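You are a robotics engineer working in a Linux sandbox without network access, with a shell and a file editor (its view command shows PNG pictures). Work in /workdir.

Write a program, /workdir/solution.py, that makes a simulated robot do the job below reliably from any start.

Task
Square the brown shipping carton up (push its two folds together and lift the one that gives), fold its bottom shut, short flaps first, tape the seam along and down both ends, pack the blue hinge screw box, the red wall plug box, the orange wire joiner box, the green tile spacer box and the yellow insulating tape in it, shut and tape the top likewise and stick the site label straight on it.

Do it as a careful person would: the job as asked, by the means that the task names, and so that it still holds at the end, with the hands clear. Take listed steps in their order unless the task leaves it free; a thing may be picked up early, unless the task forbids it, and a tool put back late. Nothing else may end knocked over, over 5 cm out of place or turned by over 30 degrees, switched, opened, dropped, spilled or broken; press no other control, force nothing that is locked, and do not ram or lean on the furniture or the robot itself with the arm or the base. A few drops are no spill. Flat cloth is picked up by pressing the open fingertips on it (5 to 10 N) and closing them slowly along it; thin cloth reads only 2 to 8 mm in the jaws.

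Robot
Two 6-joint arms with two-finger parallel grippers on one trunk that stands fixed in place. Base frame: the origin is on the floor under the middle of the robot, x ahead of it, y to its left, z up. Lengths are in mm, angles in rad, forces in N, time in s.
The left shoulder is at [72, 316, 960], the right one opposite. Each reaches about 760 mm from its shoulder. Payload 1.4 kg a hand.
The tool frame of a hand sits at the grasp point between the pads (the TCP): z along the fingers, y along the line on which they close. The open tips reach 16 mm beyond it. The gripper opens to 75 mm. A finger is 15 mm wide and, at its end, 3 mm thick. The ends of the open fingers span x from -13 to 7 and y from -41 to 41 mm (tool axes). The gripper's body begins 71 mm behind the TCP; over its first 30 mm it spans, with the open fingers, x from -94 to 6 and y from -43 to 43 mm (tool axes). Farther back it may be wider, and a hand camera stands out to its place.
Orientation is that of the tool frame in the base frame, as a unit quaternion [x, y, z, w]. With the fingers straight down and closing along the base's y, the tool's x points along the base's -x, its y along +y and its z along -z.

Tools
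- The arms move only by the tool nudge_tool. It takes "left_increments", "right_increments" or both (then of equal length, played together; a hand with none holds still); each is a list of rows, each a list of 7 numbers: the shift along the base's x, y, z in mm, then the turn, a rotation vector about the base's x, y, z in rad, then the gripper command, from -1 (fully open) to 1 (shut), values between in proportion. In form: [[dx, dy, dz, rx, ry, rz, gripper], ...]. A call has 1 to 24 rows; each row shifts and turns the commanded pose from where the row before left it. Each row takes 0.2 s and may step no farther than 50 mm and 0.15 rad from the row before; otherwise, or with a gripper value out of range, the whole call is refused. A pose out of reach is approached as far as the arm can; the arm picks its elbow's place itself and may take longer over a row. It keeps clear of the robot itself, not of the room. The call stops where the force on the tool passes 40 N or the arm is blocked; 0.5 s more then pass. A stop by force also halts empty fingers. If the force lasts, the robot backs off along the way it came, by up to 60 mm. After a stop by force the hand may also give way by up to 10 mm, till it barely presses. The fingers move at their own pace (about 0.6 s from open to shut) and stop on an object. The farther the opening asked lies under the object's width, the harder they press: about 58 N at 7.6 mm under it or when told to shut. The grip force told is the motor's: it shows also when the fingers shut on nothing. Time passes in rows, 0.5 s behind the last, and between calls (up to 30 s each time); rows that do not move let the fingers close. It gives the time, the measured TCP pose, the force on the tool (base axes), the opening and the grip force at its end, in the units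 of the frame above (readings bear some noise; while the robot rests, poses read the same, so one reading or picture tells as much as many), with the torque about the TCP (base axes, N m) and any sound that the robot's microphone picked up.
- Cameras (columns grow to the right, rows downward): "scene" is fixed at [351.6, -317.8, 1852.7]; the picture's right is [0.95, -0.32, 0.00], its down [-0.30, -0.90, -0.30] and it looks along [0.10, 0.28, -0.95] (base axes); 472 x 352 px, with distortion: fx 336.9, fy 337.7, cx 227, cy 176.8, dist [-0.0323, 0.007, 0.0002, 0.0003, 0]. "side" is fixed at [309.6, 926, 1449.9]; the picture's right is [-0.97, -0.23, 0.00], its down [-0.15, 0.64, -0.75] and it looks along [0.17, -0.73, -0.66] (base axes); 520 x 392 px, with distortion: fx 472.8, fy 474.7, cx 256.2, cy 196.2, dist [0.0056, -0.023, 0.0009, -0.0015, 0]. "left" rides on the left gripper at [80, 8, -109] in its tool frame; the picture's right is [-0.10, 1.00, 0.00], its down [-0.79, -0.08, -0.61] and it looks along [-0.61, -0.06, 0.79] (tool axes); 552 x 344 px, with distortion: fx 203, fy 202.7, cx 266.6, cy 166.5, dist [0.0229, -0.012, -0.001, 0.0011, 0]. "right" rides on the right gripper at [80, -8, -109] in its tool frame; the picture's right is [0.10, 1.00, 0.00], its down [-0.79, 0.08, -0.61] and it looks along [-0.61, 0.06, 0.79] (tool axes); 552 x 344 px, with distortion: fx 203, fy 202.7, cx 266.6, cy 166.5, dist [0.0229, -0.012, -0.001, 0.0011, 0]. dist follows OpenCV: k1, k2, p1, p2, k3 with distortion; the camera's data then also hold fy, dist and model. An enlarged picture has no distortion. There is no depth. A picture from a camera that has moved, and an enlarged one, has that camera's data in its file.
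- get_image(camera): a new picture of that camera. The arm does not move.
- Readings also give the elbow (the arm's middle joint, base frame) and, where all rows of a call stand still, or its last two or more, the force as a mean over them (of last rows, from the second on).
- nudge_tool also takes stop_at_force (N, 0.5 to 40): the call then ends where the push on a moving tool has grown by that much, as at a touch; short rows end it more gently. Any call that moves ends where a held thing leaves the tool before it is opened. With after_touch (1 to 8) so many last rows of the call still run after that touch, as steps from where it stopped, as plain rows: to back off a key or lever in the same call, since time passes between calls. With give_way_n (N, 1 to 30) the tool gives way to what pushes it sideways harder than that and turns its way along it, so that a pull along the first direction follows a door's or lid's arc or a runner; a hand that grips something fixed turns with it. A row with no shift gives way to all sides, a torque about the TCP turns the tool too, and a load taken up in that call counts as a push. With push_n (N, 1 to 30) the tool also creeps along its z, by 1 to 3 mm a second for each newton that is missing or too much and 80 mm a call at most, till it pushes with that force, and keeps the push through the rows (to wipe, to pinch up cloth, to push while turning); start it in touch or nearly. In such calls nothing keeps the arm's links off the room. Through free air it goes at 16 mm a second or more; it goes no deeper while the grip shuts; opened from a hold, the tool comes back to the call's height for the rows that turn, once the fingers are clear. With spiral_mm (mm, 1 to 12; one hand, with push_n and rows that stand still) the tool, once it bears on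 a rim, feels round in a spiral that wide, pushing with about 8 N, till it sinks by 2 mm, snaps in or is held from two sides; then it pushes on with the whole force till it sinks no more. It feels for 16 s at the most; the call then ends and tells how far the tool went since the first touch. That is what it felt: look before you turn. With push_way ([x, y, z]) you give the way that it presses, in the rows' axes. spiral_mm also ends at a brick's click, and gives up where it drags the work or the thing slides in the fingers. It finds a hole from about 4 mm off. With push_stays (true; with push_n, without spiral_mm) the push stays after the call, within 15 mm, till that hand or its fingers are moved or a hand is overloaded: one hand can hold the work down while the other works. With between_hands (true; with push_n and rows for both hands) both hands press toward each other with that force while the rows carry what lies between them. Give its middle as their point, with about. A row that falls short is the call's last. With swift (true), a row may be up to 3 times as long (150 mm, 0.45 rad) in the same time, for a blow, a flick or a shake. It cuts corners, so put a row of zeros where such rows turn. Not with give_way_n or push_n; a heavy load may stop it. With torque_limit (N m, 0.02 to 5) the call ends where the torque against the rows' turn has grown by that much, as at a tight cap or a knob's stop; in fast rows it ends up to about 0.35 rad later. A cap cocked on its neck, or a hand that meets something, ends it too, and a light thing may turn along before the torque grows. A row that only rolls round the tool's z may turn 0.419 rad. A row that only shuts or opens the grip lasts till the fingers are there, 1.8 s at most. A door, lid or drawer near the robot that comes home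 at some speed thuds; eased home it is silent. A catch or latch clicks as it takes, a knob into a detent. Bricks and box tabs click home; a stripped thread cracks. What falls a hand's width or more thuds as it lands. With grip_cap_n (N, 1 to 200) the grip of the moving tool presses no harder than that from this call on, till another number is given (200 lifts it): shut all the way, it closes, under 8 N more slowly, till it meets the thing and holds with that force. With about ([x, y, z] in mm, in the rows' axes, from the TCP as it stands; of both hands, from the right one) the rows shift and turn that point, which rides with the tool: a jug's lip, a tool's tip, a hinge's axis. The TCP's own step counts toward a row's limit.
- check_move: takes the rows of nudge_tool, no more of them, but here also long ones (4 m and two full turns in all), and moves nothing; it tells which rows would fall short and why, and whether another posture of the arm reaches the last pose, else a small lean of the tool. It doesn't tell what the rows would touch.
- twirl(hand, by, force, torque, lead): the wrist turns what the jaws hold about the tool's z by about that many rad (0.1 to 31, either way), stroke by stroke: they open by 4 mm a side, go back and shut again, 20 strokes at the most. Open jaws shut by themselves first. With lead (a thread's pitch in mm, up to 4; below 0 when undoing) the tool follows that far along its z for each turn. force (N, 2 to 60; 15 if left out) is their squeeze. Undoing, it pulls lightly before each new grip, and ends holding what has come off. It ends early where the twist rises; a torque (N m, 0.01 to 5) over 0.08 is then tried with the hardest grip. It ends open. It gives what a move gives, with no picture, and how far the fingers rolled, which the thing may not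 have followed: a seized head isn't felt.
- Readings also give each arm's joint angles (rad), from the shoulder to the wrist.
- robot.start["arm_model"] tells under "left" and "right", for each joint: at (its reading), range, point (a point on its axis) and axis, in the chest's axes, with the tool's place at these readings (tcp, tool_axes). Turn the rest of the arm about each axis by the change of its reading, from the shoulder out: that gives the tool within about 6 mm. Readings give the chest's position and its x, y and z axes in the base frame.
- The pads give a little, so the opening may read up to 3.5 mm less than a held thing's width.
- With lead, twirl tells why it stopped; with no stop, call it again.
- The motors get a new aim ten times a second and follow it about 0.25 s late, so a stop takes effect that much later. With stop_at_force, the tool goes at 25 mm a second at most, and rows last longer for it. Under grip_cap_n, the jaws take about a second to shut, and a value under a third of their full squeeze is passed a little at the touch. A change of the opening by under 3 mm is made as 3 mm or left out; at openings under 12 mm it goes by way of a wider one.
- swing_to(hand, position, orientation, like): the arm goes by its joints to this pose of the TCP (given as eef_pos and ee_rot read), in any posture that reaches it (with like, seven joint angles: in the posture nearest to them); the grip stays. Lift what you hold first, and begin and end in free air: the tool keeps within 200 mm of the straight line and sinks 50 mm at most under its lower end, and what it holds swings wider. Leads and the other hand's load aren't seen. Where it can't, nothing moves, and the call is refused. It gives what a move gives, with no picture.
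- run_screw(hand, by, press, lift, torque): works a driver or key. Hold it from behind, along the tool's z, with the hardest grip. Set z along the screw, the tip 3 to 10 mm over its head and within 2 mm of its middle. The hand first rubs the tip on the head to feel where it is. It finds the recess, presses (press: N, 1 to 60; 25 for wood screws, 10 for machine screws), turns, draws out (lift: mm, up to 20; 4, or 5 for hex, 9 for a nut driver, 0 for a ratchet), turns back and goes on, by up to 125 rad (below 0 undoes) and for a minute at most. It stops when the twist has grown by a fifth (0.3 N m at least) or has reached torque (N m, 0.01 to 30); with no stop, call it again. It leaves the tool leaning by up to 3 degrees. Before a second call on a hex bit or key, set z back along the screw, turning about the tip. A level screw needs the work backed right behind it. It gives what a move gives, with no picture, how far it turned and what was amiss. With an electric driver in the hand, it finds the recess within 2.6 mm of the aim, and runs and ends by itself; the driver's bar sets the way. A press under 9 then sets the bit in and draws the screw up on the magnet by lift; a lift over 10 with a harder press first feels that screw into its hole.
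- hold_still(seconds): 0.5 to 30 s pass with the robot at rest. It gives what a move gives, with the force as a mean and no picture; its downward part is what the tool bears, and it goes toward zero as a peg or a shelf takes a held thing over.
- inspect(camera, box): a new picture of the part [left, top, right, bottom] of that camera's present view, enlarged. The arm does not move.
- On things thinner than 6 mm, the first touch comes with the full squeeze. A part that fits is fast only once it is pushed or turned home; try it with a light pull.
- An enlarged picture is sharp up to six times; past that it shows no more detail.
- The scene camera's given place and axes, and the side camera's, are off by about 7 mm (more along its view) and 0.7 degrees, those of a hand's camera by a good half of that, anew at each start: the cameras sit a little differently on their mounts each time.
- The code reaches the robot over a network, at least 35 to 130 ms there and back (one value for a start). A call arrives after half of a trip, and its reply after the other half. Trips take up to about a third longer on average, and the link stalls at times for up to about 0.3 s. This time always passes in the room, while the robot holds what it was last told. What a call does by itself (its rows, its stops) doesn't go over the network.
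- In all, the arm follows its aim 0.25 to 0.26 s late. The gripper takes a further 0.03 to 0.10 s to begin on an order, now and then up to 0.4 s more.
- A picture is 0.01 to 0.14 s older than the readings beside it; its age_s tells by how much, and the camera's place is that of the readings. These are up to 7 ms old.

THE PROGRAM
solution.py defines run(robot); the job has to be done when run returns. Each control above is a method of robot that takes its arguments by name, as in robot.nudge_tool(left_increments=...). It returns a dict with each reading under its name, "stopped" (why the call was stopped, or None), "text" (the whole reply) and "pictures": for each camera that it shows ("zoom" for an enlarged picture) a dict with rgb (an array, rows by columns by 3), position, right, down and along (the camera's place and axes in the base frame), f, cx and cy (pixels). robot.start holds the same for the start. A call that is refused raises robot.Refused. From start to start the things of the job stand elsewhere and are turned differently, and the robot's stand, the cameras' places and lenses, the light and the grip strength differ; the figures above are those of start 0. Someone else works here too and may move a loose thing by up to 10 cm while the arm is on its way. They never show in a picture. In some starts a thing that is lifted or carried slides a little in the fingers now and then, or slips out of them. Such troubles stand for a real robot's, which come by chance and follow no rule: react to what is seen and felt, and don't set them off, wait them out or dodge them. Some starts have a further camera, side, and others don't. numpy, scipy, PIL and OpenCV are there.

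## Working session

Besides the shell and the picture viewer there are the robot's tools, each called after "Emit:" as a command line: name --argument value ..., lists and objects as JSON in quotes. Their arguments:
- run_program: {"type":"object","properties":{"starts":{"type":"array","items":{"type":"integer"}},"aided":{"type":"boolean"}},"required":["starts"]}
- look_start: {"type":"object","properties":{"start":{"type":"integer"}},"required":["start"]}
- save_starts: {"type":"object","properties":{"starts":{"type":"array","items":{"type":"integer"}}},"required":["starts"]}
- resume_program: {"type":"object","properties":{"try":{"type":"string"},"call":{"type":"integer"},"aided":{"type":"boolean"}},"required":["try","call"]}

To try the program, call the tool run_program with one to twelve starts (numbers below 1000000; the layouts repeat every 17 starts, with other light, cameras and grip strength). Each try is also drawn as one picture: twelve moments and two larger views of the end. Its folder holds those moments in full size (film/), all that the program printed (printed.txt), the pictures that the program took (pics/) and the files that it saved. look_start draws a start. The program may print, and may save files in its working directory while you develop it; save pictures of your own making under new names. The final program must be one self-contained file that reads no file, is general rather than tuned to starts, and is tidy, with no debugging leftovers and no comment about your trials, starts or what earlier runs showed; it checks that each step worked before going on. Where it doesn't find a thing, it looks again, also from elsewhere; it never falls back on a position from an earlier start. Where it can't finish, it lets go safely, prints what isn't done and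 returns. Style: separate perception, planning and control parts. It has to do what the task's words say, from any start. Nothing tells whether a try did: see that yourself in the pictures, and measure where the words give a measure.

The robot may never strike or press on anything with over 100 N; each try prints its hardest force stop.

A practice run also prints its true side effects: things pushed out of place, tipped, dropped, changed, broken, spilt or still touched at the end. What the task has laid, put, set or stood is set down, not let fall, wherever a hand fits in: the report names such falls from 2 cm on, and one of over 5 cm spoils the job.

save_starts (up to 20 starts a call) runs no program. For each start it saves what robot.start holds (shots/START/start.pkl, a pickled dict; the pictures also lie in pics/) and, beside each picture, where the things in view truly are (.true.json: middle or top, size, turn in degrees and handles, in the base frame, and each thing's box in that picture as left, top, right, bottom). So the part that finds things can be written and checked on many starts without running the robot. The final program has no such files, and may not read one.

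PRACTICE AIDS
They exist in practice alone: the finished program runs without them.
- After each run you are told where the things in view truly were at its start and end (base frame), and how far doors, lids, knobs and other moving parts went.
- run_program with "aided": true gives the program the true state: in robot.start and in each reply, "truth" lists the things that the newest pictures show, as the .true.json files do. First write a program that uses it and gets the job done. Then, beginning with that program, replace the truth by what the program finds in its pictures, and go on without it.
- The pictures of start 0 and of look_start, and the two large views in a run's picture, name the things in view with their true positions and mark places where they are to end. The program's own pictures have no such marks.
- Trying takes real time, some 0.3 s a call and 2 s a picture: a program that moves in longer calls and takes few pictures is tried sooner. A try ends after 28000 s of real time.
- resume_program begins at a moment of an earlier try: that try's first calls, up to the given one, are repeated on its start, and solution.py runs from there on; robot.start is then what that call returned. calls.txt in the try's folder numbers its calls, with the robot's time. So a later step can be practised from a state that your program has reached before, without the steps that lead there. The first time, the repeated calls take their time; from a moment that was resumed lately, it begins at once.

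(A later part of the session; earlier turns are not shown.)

```bash
cd /workdir && sed -n 8,139p src/m_arms.py; sed -n 13,84p src/n_work.py
```

```text
ROWS_PER_CALL = 24


class Arms:
    """Turns paths of true tool poses into calls of nudge_tool, and the robot's readings into true poses."""

    def __init__(self, robot):
        self.robot, self.reply, self.moves = robot, robot.start, 0
        self.model = {hand: Arm(hand) for hand in HANDS}
        self.load = dict.fromkeys(HANDS)
        self.sent = {hand: self.reported(hand) for hand in HANDS}  # the aim that the robot has
        self.goal = {hand: self.read(hand) for hand in HANDS}      # the true pose that this aim is meant to give
        self.opening = {hand: self.width(hand) for hand in HANDS}

    def call(self, control, **arguments):
        try:
            self.reply = getattr(self.robot, control)(**arguments)
        except self.robot.Refused as refusal:
            raise Trouble('the robot refused a move: %s' % refusal) from refusal

    def reported(self, hand):
        return Pose(self.reply[hand + '_eef_pos'], Rotation.from_quat(self.reply[hand + '_ee_rot']).as_matrix())

    def joints(self, hand):
        return np.delete(np.array(self.reply[hand + '_joint angles'], float), 2)

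    def read(self, hand):
        return self.model[hand].tool(self.joints(hand))

    def tip(self, hand):
        return self.read(hand) * TIP

    def width(self, hand):
        return self.reply[hand + '_grip_width']

    def outline(self, hand):
        fingers = hand_balls(round(self.width(hand)))
        return np.vstack([fingers, self.load[hand].balls]) if self.load[hand] else fingers

    def balls(self, hand):
        return self.model[hand].balls(self.joints(hand), self.outline(hand))

    def aim_for(self, hand, pose):
        load = self.load[hand]
        return self.model[hand].command(pose.pushing(load.weight * Z, pose * load.centre) if load else pose)

    def increments(self, aims):
        """The arguments of nudge_tool that lead through one aim per row."""
        def row(hand, a, b):
            grip = max(-1, 1 - 2 * self.opening[hand] / 75)
            return [round(float(v), 5) for v in (*(b.p - a.p), *log_rot(b.R @ a.R.T), grip)]

        return {hand + '_increments': [row(hand, a, b) for a, b in zip([self.sent[hand]] + path, path)] for hand, path in aims.items()}

    def within_reach(self, aims):
        """The rows up to the first that the robot would not let an arm reach."""
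        short = re.findall(r'fall short: row (\d+)', self.robot.check_move(**self.increments(aims))['text'])
        count = min(map(int, short), default=ROWS_PER_CALL + 1) - 1
        return {hand: path[:count] or [self.sent[hand]] for hand, path in aims.items()}, bool(short)

    def play(self, aims, loose=False, **options):
        """Sends one aim per row for each hand. With `loose`, the fingers may lose touch with what is between them."""
        part, cut_short = self.within_reach({hand: path[:ROWS_PER_CALL] for hand, path in aims.items()})
        if cut_short and max(norm(part[hand][-1].p - aims[hand][-1].p) for hand in aims) > 25:
            self.goal.update({hand: self.read(hand) for hand in aims})
            raise Trouble('a move is out of reach')
        self.call('nudge_tool', **self.increments(part), **options)
        self.moves += 1
        stopped, row = self.reply['stopped'], re.search(r'in row (\d+)', self.reply['text'])
        self.sent.update({hand: self.reported(hand) for hand in HANDS} if stopped else {hand: part[hand][-1] for hand in aims})
        if stopped and loose and row and 'left the tool' in stopped:
            self.play(self.in_rows({hand: path[int(row.group(1)):] or path[-1:] for hand, path in aims.items()}, 30, 7), loose, **options)
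        elif stopped:
            self.goal.update({hand: self.read(hand) for hand in aims})
            raise Trouble('the move was stopped: ' + stopped)
        elif not cut_short and max(map(len, aims.values())) > ROWS_PER_CALL:
            self.play({hand: path[ROWS_PER_CALL:] for hand, path in aims.items()}, loose, **options)

    def in_rows(self, aims, step, turn):
        """Straight lines through the aims, cut into rows; the hands reach their aims together."""
        rows, at = {hand: [] for hand in aims}, {hand: self.sent[hand] for hand in aims}
        for leg in range(max(len(path) for path in aims.values())):
            to = {hand: path[min(leg, len(path) - 1)] for hand, path in aims.items()}
            n = max(1, math.ceil(max(max(norm(to[h].p - at[h].p) / step, at[h].angle_to(to[h]) / turn) for h in aims)))
            for hand in aims:
                rows[hand] += [at[hand].blend(to[hand], (i + 1) / n) for i in range(n)]
            at = to
        return rows

    def move(self, goals, step=30.0, turn=7.0, **options):
        """Takes each hand in `goals` to its pose, or through its list of poses, by `step` mm and `turn` degrees a row."""
        goals = {hand: path if isinstance(path, list) else [path] for hand, path in goals.items()}
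        self.goal.update({hand: path[-1] for hand, path in goals.items()})
        aims = {hand: [self.aim_for(hand, pose) for pose in path] for hand, path in goals.items()}
        self.play(self.in_rows(aims, step, turn), **options)

    def go(self, hand, goal, **options):
        self.move({hand: goal}, **options)

    def shift(self, hand, by, **options):
        self.go(hand, self.goal[hand].moved(by), **options)

    def settle(self, hand, pose, within=1.0):
        """Takes up what the joints' friction leaves between the hand and a pose in free air that it has been sent to."""
        for _ in range(3):
            miss = pose.p - self.read(hand).p
            if norm(miss) > within:
                require(norm(self.goal[hand].p + miss - pose.p) < 20, 'something is in the way of the %s hand' % hand)
                self.shift(hand, miss)

    def go_on(self, hand, path, **options):
        """Goes on through the poses, aiming off by as much as the hand has trailed its goal so far."""
        miss = self.goal[hand].p - self.read(hand).p
        self.go(hand, [pose.moved(np.clip(miss, -7, 7)) for pose in path], **options)

    def unlock(self, hand):
        """Takes a joint off its end, or an elbow out of its stretch, from where the robot might bend it the wrong way."""
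        q = within_range(self.joints(hand), 0.15)
        pose = ideal_arm(hand, q)[2]
        self.call('swing_to', hand=hand, position=pose.p.tolist(), orientation=Rotation.from_matrix(pose.R).as_quat().tolist(),
                  like=np.insert(q, 2, 0).tolist())
        self.moves += 1
        self.sent[hand], self.goal[hand] = pose, self.model[hand].tool(q)

    def wait(self, seconds):
        self.call('hold_still', seconds=seconds)

    def grip(self, openings, cap=None, rows=1):
        """Opens or shuts the fingers to these openings in mm; `cap` limits their squeeze from now on."""
        if cap or any(self.opening[hand] != opening for hand, opening in openings.items()):
            self.opening.update(openings)
            self.play({hand: [self.sent[hand]] * rows for hand in openings}, loose=True, **({'grip_cap_n': cap} if cap else {}))
class Work:
    """The robot at its table: its arms, its eyes, and what it knows of the things."""

    def __init__(self, robot):
        self.arms, self.room = Arms(robot), Room()
        self.eyes = Eyes(robot, self.arms)
        self.guesses, self.carton_seen_at = [], None
        self.gun_home, self.untaped, self.failed_picks, self.attempt = None, (), [], 0

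    def space(self, hand, boxes=None):
        boxes = self.room.boxes() if boxes is None else boxes
        return Space(self.arms.model[hand], self.arms.outline(hand), boxes, self.arms.balls(OTHER[hand]))

    def travel(self, hand, goal, boxes=None):
        """Takes a hand to a pose, or its arm to joint angles, round all that is in the way."""
        start, end = self.arms.joints(hand), self.arms.model[hand].joints(goal) if isinstance(goal, Pose) else goal
        require(joint_margin(end) > -0.05, 'the %s hand does not reach there' % hand)
        if np.abs(end - start).max() > 0.03 or isinstance(goal, Pose):
            self.arms.go(hand, self.space(hand, boxes).poses(start, end), step=48, turn=8.4)

    def face(self, hand, points, normal=Z):
        """Takes a hand to where its camera sees points on a surface well."""
        self.travel(hand, self.space(hand).viewpoint(self.eyes.lenses[hand], points + 3 * normal, normal, self.arms.moves))

    def look(self, hand, points, normal=Z, enlarged=True):
        self.face(hand, points, normal)
        return self.eyes.picture(hand, np.vstack([points + 15, points - 15]) if enlarged else None)

    def see(self, hand, points, normal=Z):
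        """An enlarged picture of points on a face: by the scene camera if it has them in plain sight, else by the hand."""
        eye = self.eyes.scene.p
        if unit(eye - points[0]) @ normal > 0.6 and in_sight(eye, points + 3 * normal, self.room.boxes(), self.eyes.hidden()).all():
            return self.eyes.picture('scene', np.vstack([points + 15, points - 15]))
        return self.look(hand, points, normal)

    def sweep(self, hand, *known):
        """Pictures of a hand's side of the table: those known or the scene camera's, then the hand's from one place after another."""
        if not known:
            self.stand_back(PARKED)
        yield from known or [self.eyes.survey()]
        for x, y in LOOKOUTS[hand]:
            yield [self.look(hand, lattice(160, 160) + (x, y, LABEL_Z), enlarged=False)]

    def search(self, hand, finder, z, *known, area=None):
        """Where a thing is on that hand's side of the table, or None."""
        found = NOT_SEEN
        for views in self.sweep(hand, *known):
            found = best_of([found, finder(Chart(views, *(area or AREA[hand]), z))])
            if found.misfit < WELL_SEEN:
                break
        return found.pose if found.misfit < 2 * WELL_SEEN else None

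    def stand_back(self, posture=READY):
        """Takes the hands out of the work, the higher one first; the hand with the tape gun has its own place."""
        for hand in sorted(HANDS, key=lambda hand: -self.arms.read(hand).p[2]):
            self.travel(hand, self.arms.model[hand].joints(GUN_REST) if hand == 'right' and self.arms.load[hand] else posture)

    def expect(self, *cartons):
        """Notes the states that the carton may be in next; the first is the one aimed at."""
        self.guesses = list(dict.fromkeys((*cartons, self.room.carton)))

    def suppose(self, carton):
        """Plans from now on round the carton in that state."""
        self.room.carton = carton

    def carton(self, stand_back=True):
        """The carton as it is now; looked at anew if the arms have moved since."""
        if self.carton_seen_at != self.arms.moves:
            if stand_back:
                self.stand_back()
            self.room.carton = self.eyes.carton(self.guesses or [self.room.carton])
            self.guesses, self.carton_seen_at = [], self.arms.moves
```

```bash
cd /workdir; for d in $(ls -d runs/078_* runs/08[1-4]_*); do f=$d/log.txt; grep "CHECK" $f | sed "s/^/$(basename $d | sed 's/start//') /; s/w[0-9.]* CHECK//; s/hand would fall short//; s/; no cl.*//; s/; anoth.*//" | cut -c1-150; done | head -40; sed -n 140,190p src/p_steps.py; grep -n "^SITE" src/*.py; sed -n 580,604p src/p_steps.py; sed -n 1,58p src/q_run.py
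```

```text
078_24 #4139 sweep:6  right : row 6 (row 6: the arm would meet the robot's body; short by 13.0 mm and 0.07 rad
078_27 #87 pin_lower_layer:4  left : row 7, 8 (row 7: the arm would meet the robot's body; short by 4.0 mm and 0.0 rad
078_27 #756 tape_left_half:9  left : row 1 (row 1: the arm would meet the robot's body; short by 7.0 mm and 0.035 rad
078_27 #850 tape_left_half:9  left : row 1 (row 1: the arm would meet the robot's body; short by 17.0 mm and 0.07 rad
078_31 #486 recover:10  left : row 3 (row 3: joint 4 at its end (1 is at the shoulder); short by 45.0 mm and 0.122 rad
078_31 #488 recover:5  left : row 1 (row 1: the arm can't take that pose from this posture; short by 11.0 mm and 0.017 rad
078_31 #490 recover:10  left : row 3 (row 3: joint 4 at its end (1 is at the shoulder); short by 45.0 mm and 0.122 rad
078_31 #492 recover:5  left : row 1 (row 1: the arm can't take that pose from this posture; short by 11.0 mm and 0.017 rad
078_31 #494 recover:10  left : row 3 (row 3: joint 4 at its end (1 is at the shoulder); short by 45.0 mm and 0.122 rad
078_31 #496 recover:5  left : row 1 (row 1: the arm can't take that pose from this posture; short by 11.0 mm and 0.017 rad
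078_31 #498 recover:10  left : row 3 (row 3: joint 4 at its end (1 is at the shoulder); short by 45.0 mm and 0.122 rad
081_35 #1230 stick_label:8  right : row 1 (row 1: the arm would meet the robot's body; short by 3.0 mm and 0.0 rad
081_35 #1232 stick_label:8  right : row 1 (row 1: the arm would meet the robot's body; short by 8.0 mm and 0.0 rad
081_35 #1234 stick_label:8  right : row 1 (row 1: the arm would meet the robot's body; short by 11.0 mm and 0.0 rad
081_35 #1236 stick_label:9  right : row 1, 2, 3, 4, 5 (row 1: the arm would meet the robot's body; short by 4.0 mm and 0.0 rad
081_35 #1256 stick_label:8  right : row 1 (row 1: the arm would meet the robot's body; short by 9.0 mm and 0.0 rad
081_35 #1258 stick_label:8  right : row 1 (row 1: the arm would meet the robot's body; short by 16.0 mm and 0.0 rad
081_35 #1277 stick_label:7  right : row 13, 14 (row 13: the arm would meet the robot's body; short by 16.0 mm and 0.087 rad
081_35 #1303 stick_label:8  right : row 1 (row 1: the arm would meet the robot's body; short by 3.0 mm and 0.0 rad
081_35 #1305 stick_label:9  right : row 1, 2, 3, 4 (row 1: the arm would meet the robot's body; short by 7.0 mm and 0.0 rad
081_39 #428 pick_up:3  left : row 3 (row 3: the arm would meet the robot's body; short by 7.0 mm and 0.0 rad
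081_39 #448 pick_up:3  left : row 3 (row 3: the arm would meet the robot's body; short by 7.0 mm and 0.0 rad
081_39 #468 pick_up:3  left : row 3 (row 3: the arm would meet the robot's body; short by 9.0 mm and 0.0 rad
081_39 #488 pick_up:3  left : row 3 (row 3: the arm would meet the robot's body; short by 7.0 mm and 0.0 rad
081_39 #508 pick_up:3  left : row 3 (row 3: the arm would meet the robot's body; short by 7.0 mm and 0.0 rad
081_39 #528 pick_up:3  left : row 3 (row 3: the arm would meet the robot's body; short by 6.0 mm and 0.0 rad
081_39 #548 pick_up:3  left : row 3 (row 3: the arm would meet the robot's body; short by 7.0 mm and 0.0 rad
081_40 #303 tape_left_half:8  right : row 4 (row 4: the arm would meet the other arm; short by 10.0 mm and 0.017 rad
081_40 #400 tape_left_half:8  right : row 5 (row 5: the arm would meet the other arm; short by 11.0 mm and 0.017 rad
081_44 #87 pin_lower_layer:4  left : row 6, 7, 8 (row 6: the arm would meet the robot's body; short by 4.0 mm and 0.0 rad
081_44 #963 tape_left_half:9  left : row 1 (row 1: the arm would meet the robot's body; short by 21.0 mm and 0.087 rad
084_37 #776 tape_left_half:9  left : row 1 (row 1: the arm would meet the robot's body; short by 14.0 mm and 0.052 rad
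084_37 #897 tape_left_half:9  left : row 1 (row 1: the arm would meet the robot's body; short by 17.0 mm and 0.07 rad
084_46 #395 tape_left_half:9  left : row 1 (row 1: the arm would meet the other arm; short by 5.0 mm and 0.017 rad
084_49 #685 tape_left_half:6  left : row 14 (row 14: the arm would meet the robot's body; short by 5.0 mm and 0.017 rad
084_49 #691 tape_left_half:9  left : row 1 (row 1: the arm would meet the robot's body; short by 19.0 mm and 0.07 rad
084_53 #89 pin_lower_layer:4  left : row 5, 6, 7, 8 (row 5: the arm would meet the robot's body; short by 3.0 mm and 0.0 rad
084_53 #105 pin_lower_layer:4  left : row 4, 5, 6 (row 4: the arm would meet the robot's body; short by 4.0 mm and 0.0 rad
084_53 #145 pin_lower_layer:4  left : row 8 (row 8: the arm would meet the robot's body; short by 4.0 mm and 0.0 rad
084_53 #896 tape_left_half:9  left : row 1 (row 1: the arm would meet the robot's body; short by 4.0 mm and 0.017 rad
def carry_by_short_flaps(w, carton, target):
    arms, away = w.arms, vec(-15, 0, 48)
    arms.grip(dict.fromkeys(HANDS, 40))
    for hand in HANDS:
        w.travel(hand, on_standing_flap(carton, hand).moved(away))
    arms.move({hand: on_standing_flap(carton, hand) for hand in HANDS}, step=15)
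    arms.grip(dict.fromkeys(HANDS, 0), cap=25, rows=4)
    require(min(map(arms.width, HANDS)) > 0.8, 'a short flap is not between the fingers')
    arms.move({hand: [on_standing_flap(at, hand).moved(up * Z) for at, up in ((carton, 8), (target, 8), (target, 0))] for hand in HANDS},
              step=8, turn=3.5)
    arms.grip(dict.fromkeys(HANDS, 30))
    arms.move({hand: on_standing_flap(target, hand).moved(away) for hand in HANDS})


def take_by_end_walls(w, K, x, z, press, turned=False):
    w.arms.grip(dict.fromkeys(HANDS, 0))
    slant = {hand: end_wall_slant(w.space(hand), K, x, z) if turned else {} for hand in HANDS}
    for hand in HANDS:
        w.travel(hand, on_end_wall(K, hand, x, z, 30, **slant[hand]))
    w.arms.move({hand: [on_end_wall(K, hand, x, z, *touching, **slant[hand]) for touching in ((3, 0), (0, press))] for hand in HANDS}, step=11)


def pliable(carton):
    """Whether the carton is an open tube, which can still be set square."""
    return carton.lower == UP and max(carton.upper) < 15


def put_on_site(w, site=SITE):
    """Moves the standing carton to where both hands reach all of it, and sets it square."""
    carton = w.carton()
    target = carton.but(x=site[0], y=site[1], yaw=0, shear=0 if pliable(carton) else carton.shear)
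    w.expect(target)
    if pliable(carton):
        carry_by_short_flaps(w, carton, target)
    else:
        K, z = target.pose, 38 if carton.lower == FOLDED else 15
        take_by_end_walls(w, carton.pose, 0, z, 6, turned=True)
        w.arms.move({hand: [on_end_wall(K, hand, 0, z, press=6), on_end_wall(K, hand, 0, z, gap=30)] for hand in HANDS},
                    step=8, turn=4)
    w.suppose(target)


def on_site(w):
    carton = w.carton()
    far, askew = (15, 4) if max(carton.upper) < 15 else (25, 6)
    return norm(SITE - carton[:2]) < far and abs(carton.yaw) < askew and (abs(carton.shear) < 3 or not pliable(carton))


PLACING = Step('setting the carton in place', put_on_site, on_site)


src/k_poses.py:6:SITE = vec(440, -15)  # where the carton stands while it is closed and packed: within both hands' reach
def pack(w, goods):
    carton = w.carton()
    if w.arms.load['left']:
        return set_down(w, goods, [(carton.pose * slot).moved(wobble(w.attempt, 6)) for slot in slots(goods)])
    plan = approach_goods(w, goods)
    w.failed_picks.append(plan.pick)
    pick_up(w, goods, plan)
    w.failed_picks.clear()
    set_down(w, goods, plan.places)


def packed(w, goods):
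    """Whether the thing shows inside the carton or, having been left there, nowhere else."""
    room = w.room
    if w.arms.load['left'] or goods in room.goods:
        return False
    carton, left_at = w.carton(), room.packed.pop(goods, None)
    spots = left_at * (corners((30, 20, 0)) + goods.size[2] / 2 * Z) if left_at else corners((110, 170, 0))
    if shows_goods(w.see('left', carton.pose * spots), carton, goods) or left_at and not search_goods(w, goods):
        room.packed[goods] = left_at or slots(goods)[0]
    return goods in room.packed


# ======================================================================================
# CONTROL: the label


# ======================================================================================
# CONTROL: the job
# ======================================================================================
def for_one(name, act, done, which, tries=4):
    return Step(name, lambda w: act(w, which), lambda w: done(w, which), tries)


def closing(end):
    """The steps that fold and tape one end of the carton."""
    return [PLACING, for_one("folding the %s's left flap" % end, fold_short_flap, short_flap_folded, 'left'),
            PLACING, for_one("folding the %s's right flap" % end, fold_short_flap, short_flap_folded, 'right'),
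            PLACING, Step("folding the %s's long flaps" % end, fold_long_flaps, long_flaps_folded),
            Step('taping the %s' % end, tape_shut, taped)]


STEPS = [Step('finding the things', look_round, things_found),
         Step('sliding the flat carton within reach', slide_flat_carton, flat_carton_placed),
         Step('squaring the carton up', square_up, squared),
         Step('standing it bottom up', stand_up, standing),
         *closing('bottom'),
         Step('laying it down', swing_over, swung_over),
         Step('standing it upright', stand_up, standing),
         PLACING,
         *(for_one('packing the ' + goods.name, pack, packed, goods, tries=7) for goods in GOODS),
         *closing('top'),
         Step('sticking the label on', stick_label, labelled),
         TIDYING_GUN]


def let_go(w):
    """Sets down what the hands still hold and takes them out of the work."""
    def set_goods_down():
        if w.arms.load['left']:
            set_down(w, w.arms.load['left'].goods, clearing(w.room, w.arms.load['left'].goods))

    def set_gun_down():
        if w.arms.load['right']:
            put_gun_back(w)

    for act in (w.recover, set_goods_down, set_gun_down, w.stand_back):
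        try:
            act()
        except Exception as trouble:
            print('While letting go: %s.' % trouble)


def run(robot):
    w = Work(robot)
    for index, step in enumerate(STEPS):
        try:
            w.carry_out(step)
        except Exception as trouble:
            print('Gave up at %s: %s.' % (step.name, trouble))
            print('Not done: %s.' % '; '.join(dict.fromkeys(step.name for step in STEPS[index:])))
            break
    let_go(w)grep: runs/082_start39/log.txt: No such file or directory
```

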